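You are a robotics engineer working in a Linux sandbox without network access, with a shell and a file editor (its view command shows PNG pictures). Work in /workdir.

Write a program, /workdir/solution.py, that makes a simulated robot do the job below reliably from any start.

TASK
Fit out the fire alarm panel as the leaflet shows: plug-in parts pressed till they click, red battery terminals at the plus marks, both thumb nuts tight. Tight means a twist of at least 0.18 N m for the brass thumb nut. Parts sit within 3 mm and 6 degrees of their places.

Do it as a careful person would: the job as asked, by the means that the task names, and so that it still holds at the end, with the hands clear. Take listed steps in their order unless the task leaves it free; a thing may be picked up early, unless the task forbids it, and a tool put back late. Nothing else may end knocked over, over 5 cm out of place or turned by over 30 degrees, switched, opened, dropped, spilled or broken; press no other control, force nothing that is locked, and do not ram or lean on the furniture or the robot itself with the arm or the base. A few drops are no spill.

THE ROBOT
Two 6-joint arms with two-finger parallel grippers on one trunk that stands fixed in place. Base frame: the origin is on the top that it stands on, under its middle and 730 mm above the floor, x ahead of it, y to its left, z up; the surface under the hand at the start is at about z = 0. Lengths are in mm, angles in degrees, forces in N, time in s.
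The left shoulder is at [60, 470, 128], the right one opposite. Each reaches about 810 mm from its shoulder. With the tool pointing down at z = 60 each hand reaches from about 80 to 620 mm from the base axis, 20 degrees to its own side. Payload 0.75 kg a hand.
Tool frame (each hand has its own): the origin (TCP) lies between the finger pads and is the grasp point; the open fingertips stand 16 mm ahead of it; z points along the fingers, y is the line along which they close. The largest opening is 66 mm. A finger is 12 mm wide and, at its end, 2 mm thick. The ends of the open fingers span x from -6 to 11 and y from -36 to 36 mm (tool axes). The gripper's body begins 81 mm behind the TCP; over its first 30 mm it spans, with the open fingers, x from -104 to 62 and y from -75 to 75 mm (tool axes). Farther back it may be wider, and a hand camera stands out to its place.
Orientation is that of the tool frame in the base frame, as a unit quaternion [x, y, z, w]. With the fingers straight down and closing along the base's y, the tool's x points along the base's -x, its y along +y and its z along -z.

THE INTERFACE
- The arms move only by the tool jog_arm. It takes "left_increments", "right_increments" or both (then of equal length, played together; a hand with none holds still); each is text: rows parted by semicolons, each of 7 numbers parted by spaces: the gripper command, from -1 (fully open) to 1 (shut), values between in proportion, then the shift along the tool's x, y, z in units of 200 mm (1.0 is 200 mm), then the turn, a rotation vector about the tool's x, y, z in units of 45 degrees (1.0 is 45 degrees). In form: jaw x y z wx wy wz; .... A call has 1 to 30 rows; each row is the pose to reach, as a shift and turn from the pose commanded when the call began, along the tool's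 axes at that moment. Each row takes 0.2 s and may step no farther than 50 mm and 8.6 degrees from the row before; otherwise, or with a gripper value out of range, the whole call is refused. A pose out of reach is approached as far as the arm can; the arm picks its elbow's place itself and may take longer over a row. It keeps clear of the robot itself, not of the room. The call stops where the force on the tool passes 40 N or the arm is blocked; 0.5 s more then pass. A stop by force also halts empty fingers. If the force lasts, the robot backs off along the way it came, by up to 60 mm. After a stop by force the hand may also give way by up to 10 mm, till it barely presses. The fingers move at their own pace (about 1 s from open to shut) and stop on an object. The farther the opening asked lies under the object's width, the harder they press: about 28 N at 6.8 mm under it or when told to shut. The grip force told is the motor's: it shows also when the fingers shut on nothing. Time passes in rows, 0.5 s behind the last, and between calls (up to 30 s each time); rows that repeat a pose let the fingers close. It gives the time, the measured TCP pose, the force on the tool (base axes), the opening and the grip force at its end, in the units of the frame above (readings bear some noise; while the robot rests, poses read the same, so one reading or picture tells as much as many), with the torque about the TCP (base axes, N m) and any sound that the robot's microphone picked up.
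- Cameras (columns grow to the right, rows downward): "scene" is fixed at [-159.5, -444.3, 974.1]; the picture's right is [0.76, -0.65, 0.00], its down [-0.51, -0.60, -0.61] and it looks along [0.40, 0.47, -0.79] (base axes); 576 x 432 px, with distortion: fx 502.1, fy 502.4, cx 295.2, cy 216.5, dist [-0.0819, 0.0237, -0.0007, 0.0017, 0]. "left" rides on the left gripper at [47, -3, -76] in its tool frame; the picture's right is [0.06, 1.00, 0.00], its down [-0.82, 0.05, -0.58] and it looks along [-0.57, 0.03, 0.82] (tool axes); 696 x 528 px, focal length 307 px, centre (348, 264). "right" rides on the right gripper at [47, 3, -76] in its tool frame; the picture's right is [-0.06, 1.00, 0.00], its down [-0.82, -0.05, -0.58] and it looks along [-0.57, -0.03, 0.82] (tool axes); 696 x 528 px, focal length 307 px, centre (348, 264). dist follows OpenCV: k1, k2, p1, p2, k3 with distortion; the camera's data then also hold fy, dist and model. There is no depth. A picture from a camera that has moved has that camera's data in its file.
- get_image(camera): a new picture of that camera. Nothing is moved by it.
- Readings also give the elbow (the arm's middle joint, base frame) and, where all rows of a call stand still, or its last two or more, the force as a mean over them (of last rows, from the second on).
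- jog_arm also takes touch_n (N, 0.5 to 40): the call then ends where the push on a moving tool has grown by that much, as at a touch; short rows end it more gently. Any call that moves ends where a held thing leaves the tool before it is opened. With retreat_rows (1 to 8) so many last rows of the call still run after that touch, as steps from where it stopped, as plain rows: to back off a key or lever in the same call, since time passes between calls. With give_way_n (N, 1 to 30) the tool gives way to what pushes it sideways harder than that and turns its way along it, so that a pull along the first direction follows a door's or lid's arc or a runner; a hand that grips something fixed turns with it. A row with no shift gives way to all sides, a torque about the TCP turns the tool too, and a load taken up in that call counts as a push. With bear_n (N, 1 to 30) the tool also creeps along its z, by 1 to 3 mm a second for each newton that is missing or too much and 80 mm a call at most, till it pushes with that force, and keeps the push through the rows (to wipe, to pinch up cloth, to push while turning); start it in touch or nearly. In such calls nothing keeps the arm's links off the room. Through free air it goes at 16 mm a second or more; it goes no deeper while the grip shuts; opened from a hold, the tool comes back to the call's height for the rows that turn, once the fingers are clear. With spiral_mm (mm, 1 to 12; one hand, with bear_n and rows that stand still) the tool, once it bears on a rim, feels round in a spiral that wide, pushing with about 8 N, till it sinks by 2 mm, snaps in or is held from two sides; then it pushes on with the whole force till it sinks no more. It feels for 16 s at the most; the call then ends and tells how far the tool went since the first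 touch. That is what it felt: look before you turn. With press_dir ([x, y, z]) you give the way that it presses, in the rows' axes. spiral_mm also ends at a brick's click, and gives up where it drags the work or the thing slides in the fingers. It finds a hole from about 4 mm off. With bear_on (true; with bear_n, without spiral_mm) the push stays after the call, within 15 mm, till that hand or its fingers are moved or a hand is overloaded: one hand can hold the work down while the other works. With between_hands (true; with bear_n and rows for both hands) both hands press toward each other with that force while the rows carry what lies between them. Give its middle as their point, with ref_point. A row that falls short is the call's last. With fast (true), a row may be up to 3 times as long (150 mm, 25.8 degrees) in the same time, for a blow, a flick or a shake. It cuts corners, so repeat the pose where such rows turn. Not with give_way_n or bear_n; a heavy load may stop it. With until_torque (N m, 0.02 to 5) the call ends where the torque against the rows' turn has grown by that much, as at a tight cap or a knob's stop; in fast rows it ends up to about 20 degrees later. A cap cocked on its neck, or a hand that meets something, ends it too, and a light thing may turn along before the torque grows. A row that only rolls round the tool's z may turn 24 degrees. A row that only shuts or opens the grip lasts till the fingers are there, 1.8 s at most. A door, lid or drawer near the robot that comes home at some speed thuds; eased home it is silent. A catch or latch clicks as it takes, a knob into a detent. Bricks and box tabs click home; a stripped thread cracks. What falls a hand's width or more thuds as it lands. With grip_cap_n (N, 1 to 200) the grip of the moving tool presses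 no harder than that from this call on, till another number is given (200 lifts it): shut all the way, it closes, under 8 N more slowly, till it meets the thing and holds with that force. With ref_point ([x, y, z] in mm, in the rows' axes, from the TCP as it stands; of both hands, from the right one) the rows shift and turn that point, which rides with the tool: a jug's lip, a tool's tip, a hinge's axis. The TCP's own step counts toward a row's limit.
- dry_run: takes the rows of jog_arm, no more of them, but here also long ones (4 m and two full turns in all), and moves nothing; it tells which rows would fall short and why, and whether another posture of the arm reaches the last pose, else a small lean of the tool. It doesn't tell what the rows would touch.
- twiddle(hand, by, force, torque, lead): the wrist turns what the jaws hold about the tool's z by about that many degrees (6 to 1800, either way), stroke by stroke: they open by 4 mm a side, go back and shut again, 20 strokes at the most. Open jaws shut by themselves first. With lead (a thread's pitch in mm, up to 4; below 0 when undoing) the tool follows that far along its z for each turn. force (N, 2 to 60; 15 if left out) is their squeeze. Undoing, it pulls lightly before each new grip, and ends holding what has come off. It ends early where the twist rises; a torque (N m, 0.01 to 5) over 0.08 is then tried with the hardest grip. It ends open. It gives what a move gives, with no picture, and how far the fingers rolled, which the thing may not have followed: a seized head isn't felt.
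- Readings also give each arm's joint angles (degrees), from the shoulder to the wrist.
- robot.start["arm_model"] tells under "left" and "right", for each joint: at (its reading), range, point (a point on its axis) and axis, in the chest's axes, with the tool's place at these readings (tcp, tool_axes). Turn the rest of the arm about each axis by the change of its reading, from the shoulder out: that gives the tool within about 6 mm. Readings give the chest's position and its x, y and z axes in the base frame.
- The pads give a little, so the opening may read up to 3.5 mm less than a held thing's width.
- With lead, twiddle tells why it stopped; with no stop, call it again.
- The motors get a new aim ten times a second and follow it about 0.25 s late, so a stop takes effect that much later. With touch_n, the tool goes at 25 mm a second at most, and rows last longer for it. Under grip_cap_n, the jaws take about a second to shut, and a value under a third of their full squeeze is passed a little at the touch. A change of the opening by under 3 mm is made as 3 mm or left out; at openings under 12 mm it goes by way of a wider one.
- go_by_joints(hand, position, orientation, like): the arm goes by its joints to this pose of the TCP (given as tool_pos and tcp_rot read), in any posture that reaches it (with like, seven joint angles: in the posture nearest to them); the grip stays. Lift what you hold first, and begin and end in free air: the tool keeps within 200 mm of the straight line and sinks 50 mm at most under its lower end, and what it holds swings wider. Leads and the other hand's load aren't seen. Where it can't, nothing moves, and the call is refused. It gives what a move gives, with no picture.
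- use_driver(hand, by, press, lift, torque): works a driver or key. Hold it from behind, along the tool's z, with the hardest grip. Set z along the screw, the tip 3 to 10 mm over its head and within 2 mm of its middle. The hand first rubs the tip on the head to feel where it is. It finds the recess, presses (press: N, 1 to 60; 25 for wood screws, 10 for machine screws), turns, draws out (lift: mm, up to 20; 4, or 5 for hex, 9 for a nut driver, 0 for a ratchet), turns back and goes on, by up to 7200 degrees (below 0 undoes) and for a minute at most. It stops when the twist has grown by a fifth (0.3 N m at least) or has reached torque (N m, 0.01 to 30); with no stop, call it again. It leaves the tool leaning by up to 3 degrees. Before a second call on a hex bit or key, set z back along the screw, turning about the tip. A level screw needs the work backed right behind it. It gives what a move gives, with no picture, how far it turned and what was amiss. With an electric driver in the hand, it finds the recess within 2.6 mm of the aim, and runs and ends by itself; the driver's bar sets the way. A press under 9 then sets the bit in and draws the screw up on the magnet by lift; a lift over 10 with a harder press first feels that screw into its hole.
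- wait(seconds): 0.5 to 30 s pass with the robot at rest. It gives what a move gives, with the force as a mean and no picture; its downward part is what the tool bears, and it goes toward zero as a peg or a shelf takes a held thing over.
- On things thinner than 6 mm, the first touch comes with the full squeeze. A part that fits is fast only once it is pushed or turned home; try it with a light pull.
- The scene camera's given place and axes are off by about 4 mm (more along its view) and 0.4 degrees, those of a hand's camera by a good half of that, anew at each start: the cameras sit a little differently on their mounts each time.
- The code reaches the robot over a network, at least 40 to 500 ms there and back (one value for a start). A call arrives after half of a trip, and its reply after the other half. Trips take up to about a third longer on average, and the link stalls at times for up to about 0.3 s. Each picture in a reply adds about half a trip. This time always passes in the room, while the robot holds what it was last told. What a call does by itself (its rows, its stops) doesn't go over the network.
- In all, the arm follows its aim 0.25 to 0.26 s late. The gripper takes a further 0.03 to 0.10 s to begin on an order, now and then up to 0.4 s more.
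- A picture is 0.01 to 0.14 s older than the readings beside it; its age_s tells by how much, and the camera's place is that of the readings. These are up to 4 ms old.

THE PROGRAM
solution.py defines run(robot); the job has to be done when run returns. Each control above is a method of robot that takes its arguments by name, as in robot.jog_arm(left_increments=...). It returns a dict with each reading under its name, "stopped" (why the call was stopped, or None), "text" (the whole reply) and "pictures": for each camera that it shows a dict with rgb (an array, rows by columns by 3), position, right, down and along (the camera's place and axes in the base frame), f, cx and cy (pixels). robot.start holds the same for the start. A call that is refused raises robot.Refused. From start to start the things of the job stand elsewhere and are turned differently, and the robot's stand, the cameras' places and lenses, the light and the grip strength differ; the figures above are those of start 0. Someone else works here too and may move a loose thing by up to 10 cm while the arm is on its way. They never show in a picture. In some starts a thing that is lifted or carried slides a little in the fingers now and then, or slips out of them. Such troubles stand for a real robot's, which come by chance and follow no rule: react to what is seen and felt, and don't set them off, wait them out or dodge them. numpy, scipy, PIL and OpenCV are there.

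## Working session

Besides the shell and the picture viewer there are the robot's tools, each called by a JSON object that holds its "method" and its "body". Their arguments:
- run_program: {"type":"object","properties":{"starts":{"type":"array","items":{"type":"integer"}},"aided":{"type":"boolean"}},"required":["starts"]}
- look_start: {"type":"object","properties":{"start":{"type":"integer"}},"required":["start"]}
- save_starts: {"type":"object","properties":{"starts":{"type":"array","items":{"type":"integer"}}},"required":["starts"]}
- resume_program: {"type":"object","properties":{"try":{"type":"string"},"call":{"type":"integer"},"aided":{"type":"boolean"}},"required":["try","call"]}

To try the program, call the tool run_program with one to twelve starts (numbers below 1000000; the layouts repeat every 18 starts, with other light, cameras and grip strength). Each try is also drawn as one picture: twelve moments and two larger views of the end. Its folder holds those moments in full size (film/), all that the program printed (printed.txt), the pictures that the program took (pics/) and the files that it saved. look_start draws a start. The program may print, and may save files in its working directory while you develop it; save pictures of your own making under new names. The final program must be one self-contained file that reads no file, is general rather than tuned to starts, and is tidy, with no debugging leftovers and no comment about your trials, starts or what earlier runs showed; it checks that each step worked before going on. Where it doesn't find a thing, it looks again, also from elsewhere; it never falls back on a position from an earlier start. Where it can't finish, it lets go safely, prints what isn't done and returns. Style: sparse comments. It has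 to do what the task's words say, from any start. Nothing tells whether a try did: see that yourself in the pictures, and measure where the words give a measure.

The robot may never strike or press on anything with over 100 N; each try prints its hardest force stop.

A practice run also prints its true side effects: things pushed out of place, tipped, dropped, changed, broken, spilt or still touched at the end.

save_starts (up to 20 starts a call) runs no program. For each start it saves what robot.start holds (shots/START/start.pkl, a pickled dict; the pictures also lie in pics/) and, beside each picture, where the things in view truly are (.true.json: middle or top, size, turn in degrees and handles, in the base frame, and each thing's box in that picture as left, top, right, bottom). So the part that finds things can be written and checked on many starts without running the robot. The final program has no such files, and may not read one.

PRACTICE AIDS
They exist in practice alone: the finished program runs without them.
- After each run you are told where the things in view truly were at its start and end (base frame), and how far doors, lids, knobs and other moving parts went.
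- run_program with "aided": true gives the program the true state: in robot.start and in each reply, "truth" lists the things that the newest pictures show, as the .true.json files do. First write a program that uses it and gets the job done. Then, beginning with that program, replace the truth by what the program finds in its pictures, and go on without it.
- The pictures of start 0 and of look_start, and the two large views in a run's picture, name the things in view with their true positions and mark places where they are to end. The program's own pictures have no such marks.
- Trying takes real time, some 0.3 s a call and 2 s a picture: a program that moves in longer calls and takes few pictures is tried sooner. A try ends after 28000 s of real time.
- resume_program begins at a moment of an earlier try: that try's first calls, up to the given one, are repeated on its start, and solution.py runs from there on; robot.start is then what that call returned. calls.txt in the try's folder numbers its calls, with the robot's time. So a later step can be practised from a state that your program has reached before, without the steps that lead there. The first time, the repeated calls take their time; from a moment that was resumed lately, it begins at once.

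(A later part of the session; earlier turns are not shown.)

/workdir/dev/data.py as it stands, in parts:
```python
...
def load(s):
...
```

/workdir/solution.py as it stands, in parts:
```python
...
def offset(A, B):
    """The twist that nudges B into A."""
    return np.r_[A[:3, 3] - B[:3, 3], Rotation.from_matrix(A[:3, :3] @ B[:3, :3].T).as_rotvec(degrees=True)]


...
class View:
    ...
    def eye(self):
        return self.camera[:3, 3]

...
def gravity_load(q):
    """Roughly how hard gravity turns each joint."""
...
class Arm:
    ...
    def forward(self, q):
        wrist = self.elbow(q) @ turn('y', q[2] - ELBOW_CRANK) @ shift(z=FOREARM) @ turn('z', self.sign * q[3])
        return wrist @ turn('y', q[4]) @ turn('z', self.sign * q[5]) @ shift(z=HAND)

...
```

```bash
cd /workdir && cat runs/010_start0/printed.txt | tail -20; cat > /tmp/a1.py <<'E'
import pickle,numpy as np,sys
sys.path.insert(0,'/workdir')
np.set_printoptions(suppress=True,linewidth=200,precision=2)
import solution as S
L=pickle.load(open('/workdir/runs/010_start0/L.pkl','rb'))
for k in range(3):
    R=[l for l in L if l['tag']=='ramp%d'%k]
    print('ramp',k,R[0]['q'],S.gravity_load(R[0]['q']))
    q0=R[0]['qc']
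    for l in R[::1 if k==0 else 2]:
        print(l['qc']-q0, l['q']-q0, l['q']-l['qc'], l['F'])
E
python3 /tmp/a1.py
```

```text
every row is in reach
ramp 0 [ 12.4   -5.09 130.59   0.23  54.81  11.92] [ 0.    0.95  0.81 -0.   -0.01  0.  ]
[0. 0. 0. 0. 0. 0.] [-0.13 -0.21 -0.29  0.25  0.07 -0.62] [-0.13 -0.21 -0.29  0.25  0.07 -0.62] [1.3 0.5 0. ]
[ 0.05 -0.12 -0.12  0.08  0.08  0.08] [-0.12 -0.25 -0.22  0.39  0.02 -0.68] [-0.17 -0.13 -0.1   0.3  -0.07 -0.77] [ 0.1 -0.3 -0.9]
[ 0.1  -0.24 -0.24  0.17  0.17  0.17] [-0.12 -0.24 -0.24  0.39  0.02 -0.12] [-0.22  0.   -0.    0.22 -0.15 -0.28] [ 1.4 -0.5  0.4]
[ 0.14 -0.36 -0.36  0.25  0.25  0.25] [-0.12 -0.24 -0.24  0.39  0.02 -0.  ] [-0.27  0.12  0.12  0.14 -0.23 -0.25] [ 0.3 -0.6 -0.3]
[ 0.19 -0.48 -0.48  0.34  0.34  0.34] [ 0.   -0.18 -0.35  0.42  0.18  0.11] [-0.19  0.3   0.13  0.08 -0.15 -0.23] [ 0.5  0.1 -1.3]
[ 0.24 -0.6  -0.6   0.42  0.42  0.42] [ 0.03 -0.22 -0.35  0.56  0.2   0.17] [-0.21  0.38  0.25  0.14 -0.22 -0.25] [ 1.  -0.1 -1.2]
[ 0.29 -0.72 -0.72  0.5   0.5   0.5 ] [ 0.09 -0.24 -0.35  0.56  0.22  0.12] [-0.2   0.48  0.37  0.05 -0.29 -0.38] [-0.7 -0.2 -2.5]
[ 0.34 -0.84 -0.84  0.59  0.59  0.59] [ 0.14 -0.35 -0.39  0.69  0.34  0.21] [-0.19  0.49  0.45  0.11 -0.25 -0.38] [-0.3 -0.4 -1.2]
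[ 0.38 -0.96 -0.96  0.67  0.67  0.67] [ 0.16 -0.38 -0.62  0.72  0.71  0.21] [-0.23  0.58  0.34  0.05  0.03 -0.47] [ 0.1  0.1 -2. ]
[ 0.43 -1.08 -1.08  0.76  0.76  0.76] [ 0.27 -0.54 -0.68  1.07  0.64  0.12] [-0.16  0.54  0.4   0.31 -0.12 -0.63] [ 0.9  0.1 -1.4]
[ 0.48 -1.2  -1.2   0.84  0.84  0.84] [ 0.21 -0.91 -0.81  1.05  0.54  0.65] [-0.27  0.29  0.39  0.21 -0.3  -0.19] [ 1.7  0.4 -0.2]
[ 0.53 -1.32 -1.32  0.92  0.92  0.92] [ 0.37 -0.9  -0.86  1.04  0.58  0.82] [-0.16  0.42  0.46  0.12 -0.34 -0.11] [ 0.   1.4 -2.5]
[ 0.48 -1.2  -1.2   0.84  0.84  0.84] [ 0.41 -0.97 -0.83  1.01  0.51  0.87] [-0.07  0.23  0.37  0.17 -0.33  0.03] [ 0.3 -0.1 -0.8]
[ 0.43 -1.08 -1.08  0.76  0.76  0.76] [ 0.32 -0.98 -0.87  1.15  0.53  0.36] [-0.12  0.1   0.21  0.39 -0.22 -0.4 ] [-1.2  0.5 -0.6]
[ 0.38 -0.96 -0.96  0.67  0.67  0.67] [ 0.31 -0.96 -0.89  1.15  0.54  0.24] [-0.07  0.    0.07  0.48 -0.14 -0.43] [ 0.6 -0.2  0.7]
[ 0.34 -0.84 -0.84  0.59  0.59  0.59] [ 0.38 -0.99 -0.87  0.85  0.49  0.36] [ 0.04 -0.15 -0.03  0.26 -0.09 -0.22] [-0.3 -0.2  0.4]
[ 0.29 -0.72 -0.72  0.5   0.5   0.5 ] [ 0.36 -1.   -0.87  0.85  0.49  0.46] [ 0.07 -0.28 -0.15  0.34 -0.01 -0.05] [ 0.2 -1.3 -0.1]
[ 0.24 -0.6  -0.6   0.42  0.42  0.42] [ 0.37 -1.   -0.8   0.82  0.31  0.48] [ 0.13 -0.4  -0.2   0.4  -0.11  0.06] [-0.1 -0.7  0.5]
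[ 0.19 -0.48 -0.48  0.34  0.34  0.34] [ 0.32 -0.64 -0.74  0.89  0.12  0.04] [ 0.12 -0.16 -0.26  0.55 -0.22 -0.29] [-1.3  0.6  0.5]
[ 0.14 -0.36 -0.36  0.25  0.25  0.25] [ 0.13 -0.55 -0.81  0.92  0.22 -0.39] [-0.02 -0.19 -0.45  0.67 -0.03 -0.65] [ 0.  -1.   0.8]
[ 0.1  -0.24 -0.24  0.17  0.17  0.17] [ 0.25 -0.6  -0.58  0.37  0.13  0.15] [ 0.15 -0.36 -0.34  0.2  -0.04 -0.01] [-0.1  0.4  1. ]
[ 0.05 -0.12 -0.12  0.08  0.08  0.08] [ 0.18 -0.56 -0.29  0.4  -0.08  0.07] [ 0.13 -0.44 -0.17  0.32 -0.16 -0.02] [0.8 0.5 0.5]
[-0. -0.  0. -0.  0. -0.] [ 0.18 -0.55 -0.12  0.41 -0.26  0.07] [ 0.18 -0.55 -0.12  0.41 -0.26  0.07] [-0.8 -0.3  1. ]
[-0.05  0.12  0.12 -0.08 -0.08 -0.08] [ 0.01 -0.32 -0.12  0.36 -0.13 -0.08] [ 0.06 -0.44 -0.24  0.44 -0.05  0.  ] [0.3 0.2 0.7]
[-0.1   0.24  0.24 -0.17 -0.17 -0.17] [ 0.03 -0.14 -0.02  0.39 -0.3  -0.66] [ 0.12 -0.38 -0.26  0.56 -0.13 -0.49] [0.1 1.  0.7]
[-0.14  0.36  0.36 -0.25 -0.25 -0.25] [-0.2   0.08 -0.08  0.45 -0.23 -0.8 ] [-0.05 -0.28 -0.44  0.7   0.02 -0.55] [0.6 0.1 1.2]
[-0.19  0.48  0.48 -0.34 -0.34 -0.34] [-0.13  0.09  0.1  -0.1  -0.32 -0.52] [ 0.06 -0.39 -0.38  0.23  0.01 -0.19] [0.7 0.4 0.8]
[-0.24  0.6   0.6  -0.42 -0.42 -0.42] [-0.13  0.11  0.28 -0.07 -0.42 -0.54] [ 0.11 -0.49 -0.32  0.35 -0.   -0.12] [1.  0.7 0.5]
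[-0.29  0.72  0.72 -0.5  -0.5  -0.5 ] [-0.23  0.21  0.38 -0.07 -0.62 -0.64] [ 0.06 -0.51 -0.34  0.43 -0.12 -0.13] [0.5 0.  1. ]
[-0.24  0.6   0.6  -0.42 -0.42 -0.42] [-0.31  0.39  0.37 -0.02 -0.57 -0.87] [-0.07 -0.21 -0.23  0.4  -0.15 -0.45] [-0.1  0.1  0. ]
[-0.19  0.48  0.48 -0.34 -0.34 -0.34] [-0.2   0.33  0.49 -0.12 -0.49 -0.58] [-0.01 -0.15  0.01  0.21 -0.15 -0.25] [-0.6  0.2  0.6]
[-0.14  0.36  0.36 -0.25 -0.25 -0.25] [-0.19  0.37  0.45 -0.12 -0.48 -0.57] [-0.05  0.01  0.09  0.13 -0.23 -0.32] [ 0.5  0.3 -0.1]
[-0.1   0.24  0.24 -0.17 -0.17 -0.17] [-0.2   0.37  0.42 -0.12 -0.46 -0.58] [-0.1   0.13  0.18  0.04 -0.29 -0.41] [-0.5 -0.8 -1.3]
[-0.05  0.12  0.12 -0.08 -0.08 -0.08] [-0.14  0.39  0.38 -0.12 -0.43  0.04] [-0.1   0.27  0.26 -0.03 -0.35  0.13] [-0.6  0.4 -0.9]
[ 0. -0.  0.  0. -0.  0.] [-0.01  0.4   0.15 -0.11 -0.21  0.18] [-0.01  0.4   0.15 -0.11 -0.21  0.18] [-0.2  0.7 -0.4]
[ 0.05 -0.12 -0.12  0.08  0.08  0.08] [-0.03  0.37  0.16  0.17 -0.24  0.23] [-0.07  0.49  0.28  0.08 -0.33  0.14] [-0.3  0.  -2. ]
[ 0.1  -0.24 -0.24  0.17  0.17  0.17] [-0.02  0.39  0.04  0.16 -0.15  0.23] [-0.12  0.63  0.28 -0.   -0.31  0.06] [ 0.1  0.2 -2.5]
[ 0.14 -0.36 -0.36  0.25  0.25  0.25] [ 0.08  0.41  0.02  0.31 -0.17  0.36] [-0.07  0.77  0.38  0.05 -0.42  0.11] [ 0.1 -0.4 -1.9]
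[ 0.19 -0.48 -0.48  0.34  0.34  0.34] [ 0.07  0.24 -0.03  0.3   0.04  0.24] [-0.13  0.72  0.45 -0.03 -0.29 -0.1 ] [ 0.5  0.9 -1.3]
[ 0.24 -0.6  -0.6   0.42  0.42  0.42] [ 0.13 -0.08 -0.25  0.76  0.15  0.16] [-0.11  0.52  0.35  0.34 -0.27 -0.26] [ 1.6 -0.5 -2.5]
[ 0.29 -0.72 -0.72  0.5   0.5   0.5 ] [ 0.12 -0.07 -0.31  0.76  0.2   0.15] [-0.16  0.65  0.41  0.25 -0.3  -0.36] [-0.5  0.8 -1.9]
ramp 1 [-5.76 33.04 73.12  0.04 73.5  -5.77] [ 0.    1.87  0.96 -0.    0.01  0.  ]
[0. 0. 0. 0. 0. 0.] [-0.02  0.13 -0.51  0.47  0.07 -0.23] [-0.02  0.13 -0.51  0.47  0.07 -0.23] [ 0.2 -0.8  0.3]
[ 0.1  -0.24 -0.24  0.17  0.17  0.17] [-0.07  0.2  -0.63  0.54  0.59 -0.3 ] [-0.16  0.44 -0.39  0.37  0.42 -0.46] [-2.9  0.1 -0.2]
[ 0.19 -0.48 -0.48  0.34  0.34  0.34] [-0.05  0.18 -0.73  0.8   0.5  -0.13] [-0.25  0.66 -0.25  0.46  0.17 -0.46] [ 0.  -1.2 -0.8]
[ 0.29 -0.72 -0.72  0.5   0.5   0.5 ] [ 0.02  0.12 -0.71  0.92  0.55 -0.08] [-0.26  0.84  0.01  0.41  0.04 -0.58] [-0.8 -0.2 -1.2]
[ 0.38 -0.96 -0.96  0.67  0.67  0.67] [ 0.26  0.12 -1.26  0.91  1.09  0.74] [-0.12  1.08 -0.3   0.24  0.41  0.06] [-1.6  0.6 -0.7]
[ 0.48 -1.2  -1.2   0.84  0.84  0.84] [ 0.38  0.06 -1.38  1.17  1.06  0.78] [-0.1   1.26 -0.18  0.33  0.22 -0.06] [ 3.9  0.5 -0.8]
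[ 0.48 -1.2  -1.2   0.84  0.84  0.84] [ 0.37  0.01 -1.46  1.18  1.07  0.77] [-0.11  1.21 -0.26  0.34  0.23 -0.07] [ 3.   0.6 -0.7]
[ 0.38 -0.96 -0.96  0.67  0.67  0.67] [ 0.38 -0.05 -1.13  1.17  0.93  0.44] [-0.    0.91 -0.17  0.5   0.25 -0.23] [ 0.1  0.3 -0.7]
[ 0.29 -0.72 -0.72  0.5   0.5   0.5 ] [ 0.35  0.03 -1.3   1.18  0.91  0.53] [ 0.07  0.75 -0.58  0.68  0.4   0.02] [2.1 0.2 0.1]
[ 0.19 -0.48 -0.48  0.34  0.34  0.34] [ 0.35 -0.04 -1.14  0.96  0.68  0.46] [ 0.16  0.44 -0.66  0.62  0.35  0.13] [1.  1.3 0.6]
[ 0.1  -0.24 -0.24  0.17  0.17  0.17] [ 0.28 -0.01 -0.77  0.95  0.39  0.28] [ 0.18  0.23 -0.53  0.78  0.22  0.11] [1.2 1.2 0.6]
[-0.  0. -0.  0.  0. -0.] [ 0.21  0.16 -0.68  0.57  0.33 -0.26] [ 0.21  0.16 -0.68  0.57  0.33 -0.26] [-1.1 -0.1  0.6]
[-0.1   0.24  0.24 -0.17 -0.17 -0.17] [ 0.1   0.33 -0.2   0.67 -0.08 -0.28] [ 0.2   0.09 -0.44  0.84  0.09 -0.11] [0.4 0.4 0.8]
[-0.19  0.48  0.48 -0.34 -0.34 -0.34] [ 0.14  0.64 -0.37  0.26  0.2  -0.25] [ 0.33  0.16 -0.85  0.6   0.53  0.09] [-2.  -0.3  0.4]
[-0.29  0.72  0.72 -0.5  -0.5  -0.5 ] [-0.01  0.82  0.2  -0.01 -0.23 -0.31] [ 0.28  0.1  -0.52  0.49  0.27  0.2 ] [-1.7  0.2  0.2]
[-0.19  0.48  0.48 -0.34 -0.34 -0.34] [-0.12  0.9   0.13  0.07  0.1  -0.44] [ 0.07  0.42 -0.35  0.4   0.44 -0.11] [ 0.   0.1 -0.5]
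[-0.1   0.24  0.24 -0.17 -0.17 -0.17] [-0.12  0.86  0.19  0.32 -0.   -0.52] [-0.02  0.62 -0.05  0.49  0.17 -0.35] [ 1.2 -0.9 -0.3]
[ 0.  0. -0.  0.  0.  0.] [-0.11  0.88 -0.16  0.32  0.33 -0.51] [-0.11  0.88 -0.16  0.32  0.33 -0.51] [-1.1 -0.3 -1.7]
[ 0.1  -0.24 -0.24  0.17  0.17  0.17] [ 0.    0.86 -0.38  0.34  0.47  0.17] [-0.09  1.1  -0.14  0.17  0.3   0.  ] [-1.5 -0.6 -1.4]
[ 0.19 -0.48 -0.48  0.34  0.34  0.34] [ 0.03  0.74 -0.34  0.61  0.22  0.24] [-0.16  1.22  0.14  0.27 -0.12 -0.1 ] [ 1.7  1.1 -1.2]
[ 0.29 -0.72 -0.72  0.5   0.5   0.5 ] [ 0.12  0.72 -0.79  0.72  0.81  0.3 ] [-0.17  1.44 -0.07  0.21  0.3  -0.21] [-0.9  0.4 -2.2]
ramp 2 [78.45 22.62 93.01 -1.19 65.09 79.41] [ 0.    1.62  0.9   0.02 -0.01  0.  ]
[0. 0. 0. 0. 0. 0.] [ 0.28 -0.19  0.02 -1.23  0.2   0.61] [ 0.28 -0.19  0.02 -1.23  0.2   0.61] [-0.7  1.2  0.5]
[ 0.1  -0.24 -0.24  0.17  0.17  0.17] [ 0.19 -0.13  0.01 -0.72  0.13  0.3 ] [ 0.09  0.11  0.25 -0.88 -0.04  0.13] [0.1 1.1 0.2]
[ 0.19 -0.48 -0.48  0.34  0.34  0.34] [ 0.23 -0.15  0.02 -0.74  0.25  0.69] [ 0.04  0.33  0.5  -1.07 -0.08  0.35] [ 0.4  1.3 -0.6]
[ 0.29 -0.72 -0.72  0.5   0.5   0.5 ] [ 0.15 -0.2  -0.36 -0.49  0.73  0.73] [-0.13  0.52  0.36 -0.99  0.22  0.23] [-0.4  2.3 -0.9]
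[ 0.38 -0.96 -0.96  0.67  0.67  0.67] [ 0.22 -0.23 -0.52 -0.31  0.7   0.72] [-0.17  0.73  0.44 -0.99  0.03  0.05] [-0.8 -0.9 -0.8]
[ 0.48 -1.2  -1.2   0.84  0.84  0.84] [ 0.27 -0.25 -0.55 -0.16  0.66  0.83] [-0.21  0.95  0.65 -1.   -0.18 -0.01] [ 0.  -0.2 -1.2]
[ 0.48 -1.2  -1.2   0.84  0.84  0.84] [ 0.36 -0.34 -0.8   0.01  0.81  1.3 ] [-0.12  0.86  0.4  -0.83 -0.03  0.46] [ 0.6 -2.5 -0.3]
[ 0.38 -0.96 -0.96  0.67  0.67  0.67] [ 0.42 -0.42 -0.76 -0.17  0.46  1.09] [ 0.04  0.54  0.2  -0.84 -0.21  0.42] [ 1.  -2.9  0.2]
[ 0.29 -0.72 -0.72  0.5   0.5   0.5 ] [ 0.41 -0.38 -0.82 -0.32  0.57  1.03] [ 0.12  0.34 -0.1  -0.82  0.07  0.53] [ 0.3 -2.4  0.8]
[ 0.19 -0.48 -0.48  0.34  0.34  0.34] [ 0.39 -0.32 -0.64 -0.32  0.33  0.44] [ 0.2   0.16 -0.16 -0.65 -0.    0.1 ] [-0.1 -0.3  0.2]
[ 0.1  -0.24 -0.24  0.17  0.17  0.17] [ 0.22 -0.3  -0.45 -0.49  0.32  0.34] [ 0.13 -0.06 -0.21 -0.66  0.15  0.18] [-0.1 -0.1  0.2]
[ 0. -0.  0.  0. -0.  0.] [ 0.22 -0.26 -0.   -0.77 -0.1   0.47] [ 0.22 -0.26 -0.   -0.77 -0.1   0.47] [-0.9 -0.8  0.8]
[-0.1   0.24  0.24 -0.17 -0.17 -0.17] [ 0.17 -0.05  0.34 -0.97 -0.33  0.4 ] [ 0.27 -0.29  0.1  -0.8  -0.16  0.56] [-0.3 -0.6  1.3]
[-0.19  0.48  0.48 -0.34 -0.34 -0.34] [-0.15  0.18  0.63 -0.95 -0.39 -0.05] [ 0.04 -0.3   0.15 -0.62 -0.05  0.29] [ 0.2 -0.5  1.7]
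[-0.29  0.72  0.72 -0.5  -0.5  -0.5 ] [-0.15  0.39  0.85 -1.26 -0.64 -0.02] [ 0.14 -0.33  0.13 -0.75 -0.13  0.48] [ 0.4 -0.5  1.7]
[-0.19  0.48  0.48 -0.34 -0.34 -0.34] [-0.19  0.42  0.89 -1.18 -0.46  0.02] [-0.   -0.06  0.41 -0.85 -0.12  0.35] [-1.   1.8  0.2]
[-0.1   0.24  0.24 -0.17 -0.17 -0.17] [-0.19  0.49  0.74 -1.11 -0.13  0.09] [-0.1   0.25  0.5  -0.94  0.04  0.26] [0.4 1.4 0.1]
[ 0. -0.  0. -0. -0. -0.] [-0.09  0.41  0.49 -1.1   0.21  0.08] [-0.09  0.41  0.49 -1.1   0.21  0.08] [-0.2  2.7 -1.5]
[ 0.1  -0.24 -0.24  0.17  0.17  0.17] [-0.06  0.42  0.39 -0.87 -0.13  0.47] [-0.15  0.66  0.63 -1.04 -0.3   0.3 ] [ 0.2  0.4 -1.2]
[ 0.19 -0.48 -0.48  0.34  0.34  0.34] [ 0.06  0.33  0.26 -0.74  0.11  0.64] [-0.13  0.81  0.74 -1.08 -0.22  0.31] [ 0.1  0.5 -1.4]
[ 0.29 -0.72 -0.72  0.5   0.5   0.5 ] [ 0.1   0.29 -0.11 -0.59  0.43  0.72] [-0.19  1.01  0.61 -1.09 -0.08  0.22] [ 0.6 -0.1 -1.9]
```

```bash
cd /workdir && ls runs/010_start0; sed -n 1,14p runs/010_start0/calls.txt | cut -c1-400; cat > /tmp/a1.py <<'E'
import pickle,numpy as np,sys
sys.path.insert(0,'/workdir')
np.set_printoptions(suppress=True,linewidth=200,precision=2)
import solution as S
from solution import *
L=pickle.load(open('/workdir/runs/010_start0/L.pkl','rb'))
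class A(Arm):
    def __init__(s): s.shoulder=np.array([60,470,128.]); s.sign=-1
a=A()
for k in range(2):
    R=[l for l in L if l['tag']=='ramp%d'%k]
    T0=a.forward(R[0]['qc'])
    for l in R[:24]:
        print(offset(a.forward(l['qc']),T0), offset(a.forward(l['q']),a.forward(l['qc'])))
    print()
for k in range(3):
    R=[l for l in L if l['tag']=='press%d'%k]
    T0=a.forward(R[0]['qc']); print(k,T0[:3,3])
    for l in R:
        print('%.1f'%offset(a.forward(l['qc']),T0)[2], offset(a.forward(l['q']),T0), l['q']-l['qc'], l['F'], np.array(l['M']))
E
python3 /tmp/a1.py
```

```text
L.pkl
calls.txt
film
film.png
pics
printed.txt
solution.py
1 0.4 s dry_run
2 3.3 s jog_arm
3 4.5 s jog_arm
4 5.7 s jog_arm
5 6.8 s jog_arm
6 7.9 s jog_arm
7 9.1 s jog_arm
8 10.2 s jog_arm
9 11.3 s jog_arm
10 12.4 s jog_arm
11 13.6 s jog_arm
12 14.8 s jog_arm
13 16.0 s jog_arm
14 17.2 s jog_arm
[0. 0. 0. 0. 0. 0.] [ 1.86 -0.49  2.25 -0.3  -0.38 -0.34]
[ 0.53 -0.6   1.08 -0.1  -0.14  0.09] [ 1.03 -0.29  1.07 -0.31 -0.24 -0.42]
[ 1.05 -1.2   2.17 -0.2  -0.28  0.17] [ 0.61  0.3  -0.01 -0.21 -0.11  0.07]
[ 1.56 -1.79  3.26 -0.3  -0.41  0.25] [ 0.1   0.9  -1.1  -0.11  0.03  0.1 ]
[ 2.07 -2.39  4.35 -0.4  -0.55  0.34] [-0.51  0.8  -2.   -0.01  0.28  0.01]
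[ 2.58 -2.99  5.45 -0.5  -0.69  0.42] [-1.12  0.9  -2.89 -0.02  0.42  0.04]
[ 3.08 -3.59  6.55 -0.61 -0.82  0.51] [-1.72  1.2  -3.89  0.08  0.55 -0.16]
[ 3.58 -4.19  7.65 -0.71 -0.96  0.59] [-2.42  1.2  -4.3   0.07  0.69 -0.13]
[ 4.07 -4.8   8.76 -0.81 -1.09  0.67] [-2.71  1.6  -4.3   0.17  0.94 -0.21]
[ 4.55 -5.4   9.87 -0.92 -1.23  0.75] [-2.69  0.51 -4.31 -0.07  0.84 -0.29]
[ 5.03 -6.   10.98 -1.02 -1.36  0.83] [-1.57  1.11 -3.13 -0.08  0.41  0.2 ]
[ 5.51 -6.6  12.1  -1.13 -1.5   0.92] [-2.05  0.91 -4.04  0.03  0.54  0.12]
[ 5.03 -6.   10.98 -1.02 -1.36  0.83] [-1.47  0.21 -2.73 -0.08  0.3   0.2 ]
[ 4.55 -5.4   9.87 -0.92 -1.23  0.75] [-0.79 -0.39 -1.41 -0.29  0.16 -0.06]
[ 4.07 -4.8   8.76 -0.81 -1.09  0.67] [-0.21 -1.   -0.3  -0.4   0.02 -0.09]
[ 3.58 -4.19  7.65 -0.71 -0.96  0.59] [ 0.48 -1.1   0.9  -0.27 -0.23 -0.12]
[ 3.08 -3.59  6.55 -0.61 -0.82  0.51] [ 0.98 -1.6   2.01 -0.37 -0.36  0.08]
[ 2.58 -2.99  5.45 -0.5  -0.69  0.42] [ 1.68 -2.2   2.81 -0.48 -0.61  0.16]
[ 2.07 -2.39  4.35 -0.4  -0.55  0.34] [ 2.09 -2.7   1.9  -0.58 -0.52 -0.1 ]
[ 1.56 -1.79  3.26 -0.3  -0.41  0.25] [ 2.8  -2.5   2.9  -0.68 -0.54 -0.25]
[ 1.05 -1.2   2.17 -0.2  -0.28  0.17] [ 2.41 -1.9   3.19 -0.32 -0.68 -0.05]
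[ 0.53 -0.6   1.08 -0.1  -0.14  0.09] [ 1.83 -1.99  2.87 -0.42 -0.7   0.04]
[ 0.  0.  0. -0. -0.  0.] [ 1.86 -2.49  3.15 -0.52 -0.84  0.12]
[-0.53  0.6  -1.08  0.1   0.14 -0.09] [ 1.89 -1.99  3.13 -0.51 -0.63  0.21]

[0. 0. 0. 0. 0. 0.] [ 2.29 -1.12  1.45 -0.41 -0.36 -0.08]
[ 0.51 -0.65  1.65 -0.06 -0.16  0.06] [ 1.19 -0.47 -0.3  -0.46 -0.08 -0.14]
[ 1.01 -1.31  3.3  -0.13 -0.33  0.12] [-0.01  0.19 -1.86 -0.4   0.43 -0.2 ]
[ 1.5  -1.96  4.96 -0.2  -0.49  0.18] [ 0.39  0.04 -2.81 -0.56  0.36 -0.15]
[ 1.99 -2.62  6.62 -0.26 -0.65  0.24] [-0.1   0.6  -4.47 -0.49  0.52 -0.09]
[ 2.47 -3.28  8.28 -0.33 -0.82  0.3 ] [-0.68  0.26 -5.93 -0.54  0.68 -0.15]
[ 2.94 -3.94  9.94 -0.4  -0.98  0.35] [-1.15  0.82 -7.39 -0.48  0.85 -0.21]
[ 3.41 -4.6  11.6  -0.46 -1.14  0.41] [-1.02  0.98 -7.46 -0.41  1.01 -0.16]
[ 3.87 -5.27 13.27 -0.53 -1.31  0.47] [-1.08  0.15 -8.02 -0.35  1.17  0.24]
[ 4.33 -5.93 14.94 -0.6  -1.47  0.53] [-1.13 -0.19 -8.79 -0.28  1.33  0.19]
[ 4.77 -6.6  16.61 -0.67 -1.63  0.58] [ -1.08  -0.32 -10.16  -0.44   1.27   0.13]
[ 5.22 -7.27 18.28 -0.74 -1.79  0.64] [ -1.52   0.35 -11.54  -0.37   1.43   0.07]
[ 4.77 -6.6  16.61 -0.67 -1.63  0.58] [-0.68 -0.22 -9.36 -0.44  1.15  0.13]
[ 4.33 -5.93 14.94 -0.6  -1.47  0.53] [ 0.17 -0.89 -7.49 -0.51  0.88  0.18]
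[ 3.87 -5.27 13.27 -0.53 -1.31  0.47] [-0.78 -1.75 -7.12 -0.57  0.94 -0.1 ]
[ 3.41 -4.6  11.6  -0.46 -1.14  0.41] [ 0.68 -2.12 -5.26 -0.64  0.55  0.07]
[ 2.94 -3.94  9.94 -0.4  -0.98  0.35] [ 0.95 -2.78 -3.59 -0.71  0.5   0.13]
[ 2.47 -3.28  8.28 -0.33 -0.82  0.3 ] [ 1.62 -3.44 -1.93 -0.77  0.22  0.08]
[ 1.99 -2.62  6.62 -0.26 -0.65  0.24] [ 1.9  -3.3  -0.47 -0.61  0.06  0.14]
[ 1.5  -1.96  4.96 -0.2  -0.49  0.18] [ 2.69 -3.76  0.59 -0.67 -0.22  0.08]
[ 1.01 -1.31  3.3  -0.13 -0.33  0.12] [ 1.99 -4.01  0.64 -0.74 -0.15  0.14]
[ 0.51 -0.65  1.65 -0.06 -0.16  0.06] [ 2.39 -4.17  2.2  -0.8  -0.31 -0.26]
[ 0.  0.  0.  0. -0.  0.] [ 2.39 -3.52  2.05 -0.53 -0.24 -0.31]
[-0.51  0.65 -1.65  0.06  0.16 -0.06] [ 3.01 -3.57  2.5  -0.59 -0.29 -0.13]

0 [332.64 409.59  27.15]
0.0 [ 2.76 -1.79  2.85 -0.46 -0.45  0.15] [-0.01 -0.22 -0.45  0.47  0.13 -0.18] [0.  0.6 1.7] [-0.01  0.07 -0.01]
-2.0 [ 3.16 -1.99  1.45 -0.46 -0.57  0.04] [ 0.03 -0.3  -0.5   0.44  0.15 -0.23] [ 0.7 -0.1  1.8] [0.01 0.07 0.05]
-4.0 [ 3.56 -1.89 -0.25 -0.46 -0.45  0.04] [-0.03 -0.23 -0.67  0.48  0.36 -0.32] [ 0.7 -0.4  0.4] [0.   0.08 0.02]
-6.0 [ 3.06 -1.89 -2.45 -0.46 -0.57  0.04] [ 0.01 -0.35 -0.47  0.45  0.17 -0.26] [ 0.7 -0.3  1.2] [0.03 0.08 0.  ]
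-8.0 [ 3.46 -1.59 -3.65 -0.34 -0.57  0.04] [ 0.01 -0.41 -0.61  0.29  0.39 -0.15] [0.5 0.  1.4] [0.01 0.07 0.  ]
-10.0 [ 3.36 -1.79 -5.95 -0.34 -0.45  0.04] [ 0.04 -0.32 -0.65  0.33  0.46 -0.15] [0.  0.7 0.7] [0.01 0.05 0.02]
-12.0 [ 3.46 -2.09 -7.95 -0.34 -0.45  0.04] [ 0.1  -0.3  -0.68  0.33  0.47 -0.1 ] [0.4 0.7 0.9] [-0.01  0.08  0.  ]
-14.0 [  3.96  -1.99 -10.35  -0.34  -0.57   0.04] [ 0.07 -0.24 -0.67  0.3   0.27 -0.1 ] [0.2 0.  1.6] [0.   0.06 0.02]
-16.0 [  3.86  -1.99 -11.35  -0.34  -0.45   0.04] [ 0.06 -0.35 -0.79  0.34  0.63 -0.15] [-2.   0.9 10.7] [0.01 0.24 0.03]
-18.0 [  3.86  -1.99 -11.45  -0.34  -0.45   0.04] [ 0.06 -0.66 -0.9   0.34  1.05 -0.15] [-6.2  0.7 21.6] [ 0.04  0.37 -0.01]
-20.0 [  3.76  -1.99 -11.55  -0.46  -0.57   0.04] [ 0.   -1.06 -0.9   0.47  1.3  -0.3 ] [-9.9  3.5 31. ] [0.05 0.56 0.02]
1 [563.22 519.49  34.44]
0.0 [ 2.48 -0.99  3.56 -0.6  -0.18  0.37] [-0.1   0.12 -0.93  0.65  0.69  0.04] [-0.1 -0.3  1.2] [ 0.01  0.07 -0.02]
-2.0 [ 2.28 -1.19  1.76 -0.6  -0.18  0.37] [-0.08  0.06 -0.87  0.65  0.69  0.06] [0.9 0.3 1.7] [ 0.    0.08 -0.01]
-4.0 [ 2.48 -1.09 -0.34 -0.6  -0.18  0.37] [-0.09  0.1  -0.93  0.66  0.7   0.05] [0.1 0.5 0.7] [ 0.04  0.09 -0.01]
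-6.0 [ 2.48 -1.29 -1.54 -0.6  -0.3   0.37] [-0.07 -0.04 -0.83  0.67  0.64  0.06] [1.2 0.3 1.8] [-0.02  0.08 -0.02]
-8.0 [ 2.08 -1.09 -4.04 -0.6  -0.3   0.37] [-0.1  -0.08 -0.66  0.67  0.5   0.02] [ 0.6 -0.2  0.7] [-0.03  0.07  0.  ]
-10.0 [ 1.88 -1.09 -6.14 -0.6  -0.18  0.37] [-0.09 -0.04 -0.72  0.66  0.63  0.03] [-0.8  0.   0.7] [-0.01  0.08  0.03]
-12.0 [ 2.08 -1.29 -8.44 -0.6  -0.07  0.37] [-0.07  0.09 -0.89  0.65  0.79  0.06] [-0.9  0.5  1.1] [-0.02  0.09 -0.03]
-14.0 [  2.58  -0.99 -10.64  -0.6   -0.07   0.37] [-0.09  0.2  -1.05  0.65  0.84  0.03] [0.2 0.4 0.3] [0.01 0.07 0.03]
-16.0 [  2.48  -1.19 -12.54  -0.6   -0.18   0.37] [-0.08  0.09 -0.87  0.66  0.66  0.04] [0.5 1.3 1. ] [0.02 0.08 0.02]
-18.0 [  2.68  -1.49 -14.14  -0.6   -0.18   0.37] [-0.04  0.09 -0.95  0.66  0.74  0.07] [ 0.3 -0.7  0.2] [0.05 0.08 0.  ]
-20.0 [  2.98  -1.19 -16.94  -0.6   -0.18   0.37] [-0.07  0.21 -1.01  0.67  0.68  0.03] [ 0.4 -0.5  1.8] [0.   0.07 0.02]
-22.0 [  3.08  -1.19 -18.64  -0.6   -0.18   0.37] [-0.07  0.2  -1.06  0.67  0.74  0.03] [ 0.3 -0.1  1.7] [-0.04  0.08 -0.01]
-24.0 [  2.98  -1.19 -19.04  -0.6   -0.3    0.25] [-0.08 -0.03 -0.97  0.68  0.77 -0.1 ] [ 1.1  1.2 11. ] [-0.05  0.25  0.  ]
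-26.0 [  2.98  -1.19 -19.04  -0.6   -0.3    0.25] [-0.08 -0.2  -1.09  0.68  1.05 -0.1 ] [-0.9  0.8 13. ] [-0.02  0.3  -0.04]
-28.0 [  2.88  -1.29 -19.04  -0.6   -0.53   0.25] [-0.07 -0.54 -0.88  0.71  0.95 -0.11] [-2.1  0.  13.8] [0.04 0.28 0.03]
-30.0 [  2.88  -1.29 -19.04  -0.6   -0.64   0.25] [-0.08 -0.78 -0.85  0.72  1.05 -0.12] [-5.   0.4 13.9] [-0.04  0.31 -0.02]
-24.0 [  2.88  -1.29 -18.94  -0.6   -0.64   0.25] [-0.08 -0.28 -0.53  0.72  0.23 -0.12] [-2.6 -0.3  8.5] [0.   0.   0.01]
-16.0 [ -0.72  -1.79 -18.64  -0.71   0.5    0.25] [-0.06  0.42 -0.22  0.72  0.37 -0.09] [-3.4 -0.2 -0.2] [ 0.02 -0.06  0.01]
-8.0 [ -2.72  -1.99 -17.44  -0.71   1.19   0.26] [-0.04  1.02  0.09  0.64  0.14 -0.03] [-0.1 -0.8 -1.2] [-0.02 -0.06 -0.04]
0.0 [ -3.72  -2.19 -13.94  -0.83   1.88   0.26] [-0.04  1.61 -0.05  0.69  0.39 -0.04] [-0.1  0.4 -2.1] [ 0.   -0.09  0.  ]
2 [146.47  33.93  32.8 ]
0.0 [ 3.63  0.77  2.2  -0.   -0.99  0.08] [-0.04 -0.32  0.06 -1.13  0.05  0.59] [ 0.8 -0.2  1.6] [ 0.12  0.   -0.03]
-2.0 [ 3.73  0.27 -0.7  -0.   -0.99  0.08] [-0.04 -0.16 -0.02 -1.13 -0.03  0.59] [-0.4 -1.6  1.2] [0.08 0.01 0.  ]
-4.0 [ 3.53  0.57 -2.1  -0.   -0.99  0.08] [-0.02 -0.27  0.03 -1.14  0.02  0.62] [ 0.3 -0.3 -0.2] [ 0.07  0.01 -0.05]
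-6.0 [ 3.53  0.47 -3.4  -0.12 -1.   -0.03] [-0.03 -0.38  0.07 -1.11 -0.01  0.49] [0.6 0.1 0.4] [ 0.09  0.01 -0.04]
-8.0 [ 3.33  1.37 -6.8   0.11 -1.   -0.03] [-0.01 -0.28  0.2  -1.17 -0.02  0.55] [ 0.1 -0.2  0.8] [0.1  0.   0.01]
-10.0 [ 3.43  1.17 -7.3  -0.01 -1.   -0.03] [-0.03 -0.45  0.16 -1.15  0.08  0.52] [ 0.5 -1.5  1.8] [ 0.09 -0.02 -0.03]
-12.0 [ 3.53  0.47 -9.6  -0.12 -1.11 -0.03] [ 0.02 -0.38  0.12 -1.26 -0.08  0.63] [ 0.7 -0.6  0.8] [ 0.08  0.02 -0.04]
-14.0 [  3.33   0.87 -11.3   -0.12  -1.11  -0.03] [ 0.03 -0.48  0.22 -1.26 -0.09  0.65] [ 0.  -0.7  1.4] [ 0.07 -0.02 -0.03]
-16.0 [  3.33   0.57 -13.5   -0.12  -1.11  -0.03] [ 0.04 -0.42  0.16 -1.27 -0.09  0.67] [ 0.  -0.4  1.5] [ 0.1  -0.05 -0.02]
-18.0 [  3.13   0.87 -14.6   -0.12  -1.11  -0.03] [ 0.06 -0.56  0.2  -1.27  0.01  0.7 ] [0.7 0.8 9.4] [ 0.09 -0.06 -0.01]
-20.0 [  3.13   0.97 -14.6   -0.23  -1.11  -0.03] [ 0.05 -0.84  0.23 -1.25  0.15  0.67] [ 0.1  4.3 13.4] [0.17 0.   0.03]
-22.0 [  3.03   0.97 -14.6   -0.23  -1.    -0.03] [ 0.01 -1.03  0.11 -1.12  0.48  0.57] [-1.2  5.8 16.2] [0.19 0.01 0.02]
-24.0 [  3.03   0.87 -14.6   -0.23  -1.    -0.03] [ 0.01 -1.21 -0.02 -1.12  0.8   0.58] [-1.4  8.  18.7] [ 0.24 -0.02 -0.01]
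-26.0 [  3.03   0.97 -14.6   -0.35  -1.11  -0.03] [ 0.05 -1.51  0.04 -1.23  0.9   0.69] [-2.8  9.9 21.4] [0.31 0.   0.04]
-28.0 [  2.93   0.97 -14.6   -0.35  -1.11  -0.03] [ 0.06 -1.72 -0.06 -1.24  1.2   0.71] [-2.3 11.9 26.5] [ 0.33 -0.04 -0.01]
-30.0 [  2.93   0.97 -14.6   -0.46  -1.    -0.03] [-0.   -1.97 -0.07 -1.08  1.38  0.56] [-2.9 14.4 30.2] [0.35 0.02 0.01]
```

```bash
cd /workdir && cat > /tmp/a1.py <<'E'
import pickle,numpy as np,sys
sys.path.insert(0,'/workdir')
np.set_printoptions(suppress=True,linewidth=200,precision=2)
import solution as S
from solution import *
L=pickle.load(open('/workdir/runs/010_start0/L.pkl','rb'))
class A(Arm):
    def __init__(s): s.shoulder=np.array([60,470,128.]); s.sign=-1
a=A()
def J(q):
    T=a.forward(q); M=np.array([offset(a.forward(q+0.01*e),T)/0.01 for e in np.eye(6)]).T
    M[:3]*=180/np.pi/1000
    return M
for k in range(3):
    R=[l for l in L if l['tag']=='ramp%d'%k][8:30:3]+[l for l in L if l['tag']=='press%d'%k][5:]
    for l in R:
        print(l['tag'],l['q']-l['qc'], J(l['q']).T@np.r_[l['F'],l['M']], l['F'])
    print()
E
python3 /tmp/a1.py
```

```text
ramp0 [-0.23  0.58  0.34  0.05  0.03 -0.47] [ 0.04  0.48  0.39 -0.1  -0.09 -0.07] [ 0.1  0.1 -2. ]
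ramp0 [-0.16  0.42  0.46  0.12 -0.34 -0.11] [-0.38  0.72  0.74 -0.25  0.07 -0.  ] [ 0.   1.4 -2.5]
ramp0 [-0.07  0.    0.07  0.48 -0.14 -0.43] [-0.01 -0.19 -0.36  0.06 -0.08  0.03] [ 0.6 -0.2  0.7]
ramp0 [ 0.13 -0.4  -0.2   0.4  -0.11  0.06] [ 0.17 -0.11 -0.12  0.13  0.02  0.03] [-0.1 -0.7  0.5]
ramp0 [ 0.15 -0.36 -0.34  0.2  -0.04 -0.01] [-0.13 -0.22 -0.13 -0.07  0.08  0.03] [-0.1  0.4  1. ]
ramp0 [ 0.06 -0.44 -0.24  0.44 -0.05  0.  ] [-0.08 -0.17 -0.22 -0.03 -0.01  0.01] [0.3 0.2 0.7]
ramp0 [ 0.06 -0.39 -0.38  0.23  0.01 -0.19] [-0.15 -0.18 -0.33 -0.09 -0.04 -0.  ] [0.7 0.4 0.8]
ramp0 [-0.07 -0.21 -0.23  0.4  -0.15 -0.45] [-0.03 -0.04 -0.   -0.01 -0.03  0.01] [-0.1  0.1  0. ]
press0 [ 0.04 -0.32 -0.65  0.33  0.46 -0.15] [-0.21 -0.13 -0.04 -0.08  0.08  0.02] [0.  0.7 0.7]
press0 [ 0.1  -0.3  -0.68  0.33  0.47 -0.1 ] [-0.22 -0.2  -0.22 -0.09  0.02  0.  ] [0.4 0.7 0.9]
press0 [ 0.07 -0.24 -0.67  0.3   0.27 -0.1 ] [-0.03 -0.42 -0.37  0.02  0.01  0.02] [0.2 0.  1.6]
press0 [ 0.06 -0.35 -0.79  0.34  0.63 -0.15] [-0.15 -2.56 -1.21 -0.01  0.62  0.03] [-2.   0.9 10.7]
press0 [ 0.06 -0.66 -0.9   0.34  1.05 -0.15] [ 0.2  -5.06 -1.78  0.12  1.51 -0.01] [-6.2  0.7 21.6]
press0 [ 0.   -1.06 -0.9   0.47  1.3  -0.3 ] [-0.37 -7.05 -1.9  -0.1   2.49  0.02] [-9.9  3.5 31. ]

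ramp1 [-0.12  1.08 -0.3   0.24  0.41  0.06] [-0.39  0.41  0.59 -0.14  0.27  0.02] [-1.6  0.6 -0.7]
ramp1 [-0.15  1.36 -0.09  0.25  0.19 -0.14] [ 0.03  0.92  0.18 -0.04 -0.32 -0.02] [ 1.3  0.1 -2.1]
ramp1 [-0.    0.91 -0.17  0.5   0.25 -0.23] [-0.16  0.27  0.09 -0.02 -0.1   0.01] [ 0.1  0.3 -0.7]
ramp1 [ 0.11  0.59 -0.63  0.77  0.34 -0.02] [-0.09 -0.23 -0.61 -0.03 -0.32 -0.02] [2.1 0.4 0.4]
ramp1 [ 0.18  0.23 -0.53  0.78  0.22  0.11] [-0.59 -0.31 -0.47 -0.16 -0.19  0.04] [1.2 1.2 0.6]
ramp1 [ 0.19  0.22 -0.88  0.64  0.43 -0.12] [-0.14 -0.23 -0.11 -0.05  0.07 -0.01] [0.  0.3 0.6]
ramp1 [ 0.33  0.16 -0.85  0.6   0.53  0.09] [ 0.06 -0.09  0.44  0.03  0.38 -0.01] [-2.  -0.3  0.4]
ramp1 [ 0.12  0.29 -0.42  0.49  0.49 -0.02] [ 0.08  0.25  0.95 -0.    0.58 -0.01] [-3.4 -0.5 -0.2]
press1 [-0.09 -0.04 -0.72  0.66  0.63  0.03] [-0.07 -0.2   0.13 -0.    0.23  0.03] [-0.8  0.   0.7]
press1 [-0.07  0.09 -0.89  0.65  0.79  0.06] [-0.27 -0.38  0.04 -0.11  0.25 -0.03] [-0.9  0.5  1.1]
press1 [-0.09  0.2  -1.05  0.65  0.84  0.03] [-0.22 -0.11 -0.09 -0.07  0.02  0.03] [0.2 0.4 0.3]
press1 [-0.08  0.09 -0.87  0.66  0.66  0.04] [-0.65 -0.5  -0.4  -0.24 -0.05  0.02] [0.5 1.3 1. ]
press1 [-0.04  0.09 -0.95  0.66  0.74  0.07] [ 0.37 -0.05 -0.05  0.08  0.03 -0.  ] [ 0.3 -0.7  0.2]
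press1 [-0.07  0.21 -1.01  0.67  0.68  0.03] [ 0.25 -0.88 -0.55  0.1  -0.01  0.02] [ 0.4 -0.5  1.8]
press1 [-0.07  0.2  -1.06  0.67  0.74  0.03] [ 0.08 -0.81 -0.49  0.05  0.02 -0.01] [ 0.3 -0.1  1.7]
press1 [-0.08 -0.03 -0.97  0.68  0.77 -0.1 ] [-0.55 -5.48 -3.24 -0.16 -0.06  0.  ] [ 1.1  1.2 11. ]
press1 [-0.08 -0.2  -1.09  0.68  1.05 -0.1 ] [-0.41 -6.22 -3.11 -0.17  0.38 -0.04] [-0.9  0.8 13. ]
press1 [-0.07 -0.54 -0.88  0.71  0.95 -0.11] [-0.13 -6.51 -2.96 -0.07  0.59  0.03] [-2.1  0.  13.8]
press1 [-0.08 -0.78 -0.85  0.72  1.05 -0.12] [-0.42 -6.2  -2.04 -0.14  1.19 -0.02] [-5.   0.4 13.9]
press1 [-0.08 -0.28 -0.53  0.72  0.23 -0.12] [ 0.02 -4.03 -1.57  0.02  0.46  0.01] [-2.6 -0.3  8.5]
press1 [-0.06  0.42 -0.22  0.72  0.37 -0.09] [-0.07  0.42  1.08 -0.04  0.62  0.01] [-3.4 -0.2 -0.2]
press1 [-0.04  1.02  0.09  0.64  0.14 -0.03] [ 0.44  0.57  0.33  0.15 -0.02 -0.04] [-0.1 -0.8 -1.2]
press1 [-0.04  1.61 -0.05  0.69  0.39 -0.04] [-0.2   0.97  0.51 -0.07 -0.08 -0.  ] [-0.1  0.4 -2.1]

ramp2 [-0.17  0.73  0.44 -0.99  0.03  0.05] [ 0.42  0.35  0.03  0.16 -0.1   0.  ] [-0.8 -0.9 -0.8]
ramp2 [-0.19  1.01  0.71 -1.09 -0.13 -0.03] [-0.12  0.61  0.49 -0.05  0.05 -0.01] [ 0.2  0.5 -1.4]
ramp2 [ 0.04  0.54  0.2  -0.84 -0.21  0.42] [-0.2  -0.21 -0.95 -0.05 -0.51  0.02] [ 1.  -2.9  0.2]
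ramp2 [ 0.15  0.28 -0.07 -0.74 -0.06  0.02] [-0.    0.19  0.21  0.    0.02  0.01] [-0.1  0.4 -0.5]
ramp2 [ 0.13 -0.06 -0.21 -0.66  0.15  0.18] [0.01 0.   0.02 0.07 0.08 0.04] [-0.1 -0.1  0.2]
ramp2 [ 0.25 -0.21  0.16 -0.86 -0.26  0.5 ] [-0.07 -1.1  -0.61 -0.01  0.06  0.01] [0.1 0.2 2.6]
ramp2 [ 0.04 -0.3   0.15 -0.62 -0.05  0.29] [-0.04 -0.74 -0.58 -0.01 -0.06 -0.  ] [ 0.2 -0.5  1.7]
ramp2 [ 0.07 -0.2   0.3  -0.84 -0.27  0.38] [-0.37  0.38  0.7  -0.13  0.27 -0.02] [ 0.5  1.9 -0.7]
press2 [-0.03 -0.45  0.16 -1.15  0.08  0.52] [-0.05 -0.88 -0.94 -0.08 -0.24 -0.03] [ 0.5 -1.5  1.8]
press2 [ 0.02 -0.38  0.12 -1.26 -0.08  0.63] [-0.21 -0.35 -0.39 -0.11 -0.07 -0.04] [ 0.7 -0.6  0.8]
press2 [ 0.03 -0.48  0.22 -1.26 -0.09  0.65] [ 0.09 -0.63 -0.55 -0.02 -0.08 -0.03] [ 0.  -0.7  1.4]
press2 [ 0.04 -0.42  0.16 -1.27 -0.09  0.67] [ 0.06 -0.62 -0.45 -0.06 -0.   -0.02] [ 0.  -0.4  1.5]
press2 [ 0.06 -0.56  0.2  -1.27  0.01  0.7 ] [-0.37 -4.03 -2.16 -0.21  0.14 -0.01] [0.7 0.8 9.4]
press2 [ 0.05 -0.84  0.23 -1.25  0.15  0.67] [-0.46 -5.33 -1.86 -0.18  0.91  0.03] [ 0.1  4.3 13.4]
press2 [ 0.01 -1.03  0.11 -1.12  0.48  0.57] [-0.02 -6.36 -1.96 -0.01  1.26  0.02] [-1.2  5.8 16.2]
press2 [ 0.01 -1.21 -0.02 -1.12  0.8   0.58] [-0.1  -7.19 -1.79 -0.1   1.72 -0.01] [-1.4  8.  18.7]
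press2 [ 0.05 -1.51  0.04 -1.23  0.9   0.69] [ 0.29 -8.08 -1.67  0.09  2.19  0.04] [-2.8  9.9 21.4]
press2 [ 0.06 -1.72 -0.06 -1.24  1.2   0.71] [ -0.05 -10.12  -2.34  -0.12   2.54  -0.01] [-2.3 11.9 26.5]
press2 [-0.   -1.97 -0.07 -1.08  1.38  0.56] [ -0.04 -11.45  -2.37  -0.04   3.05   0.01] [-2.9 14.4 30.2]
```

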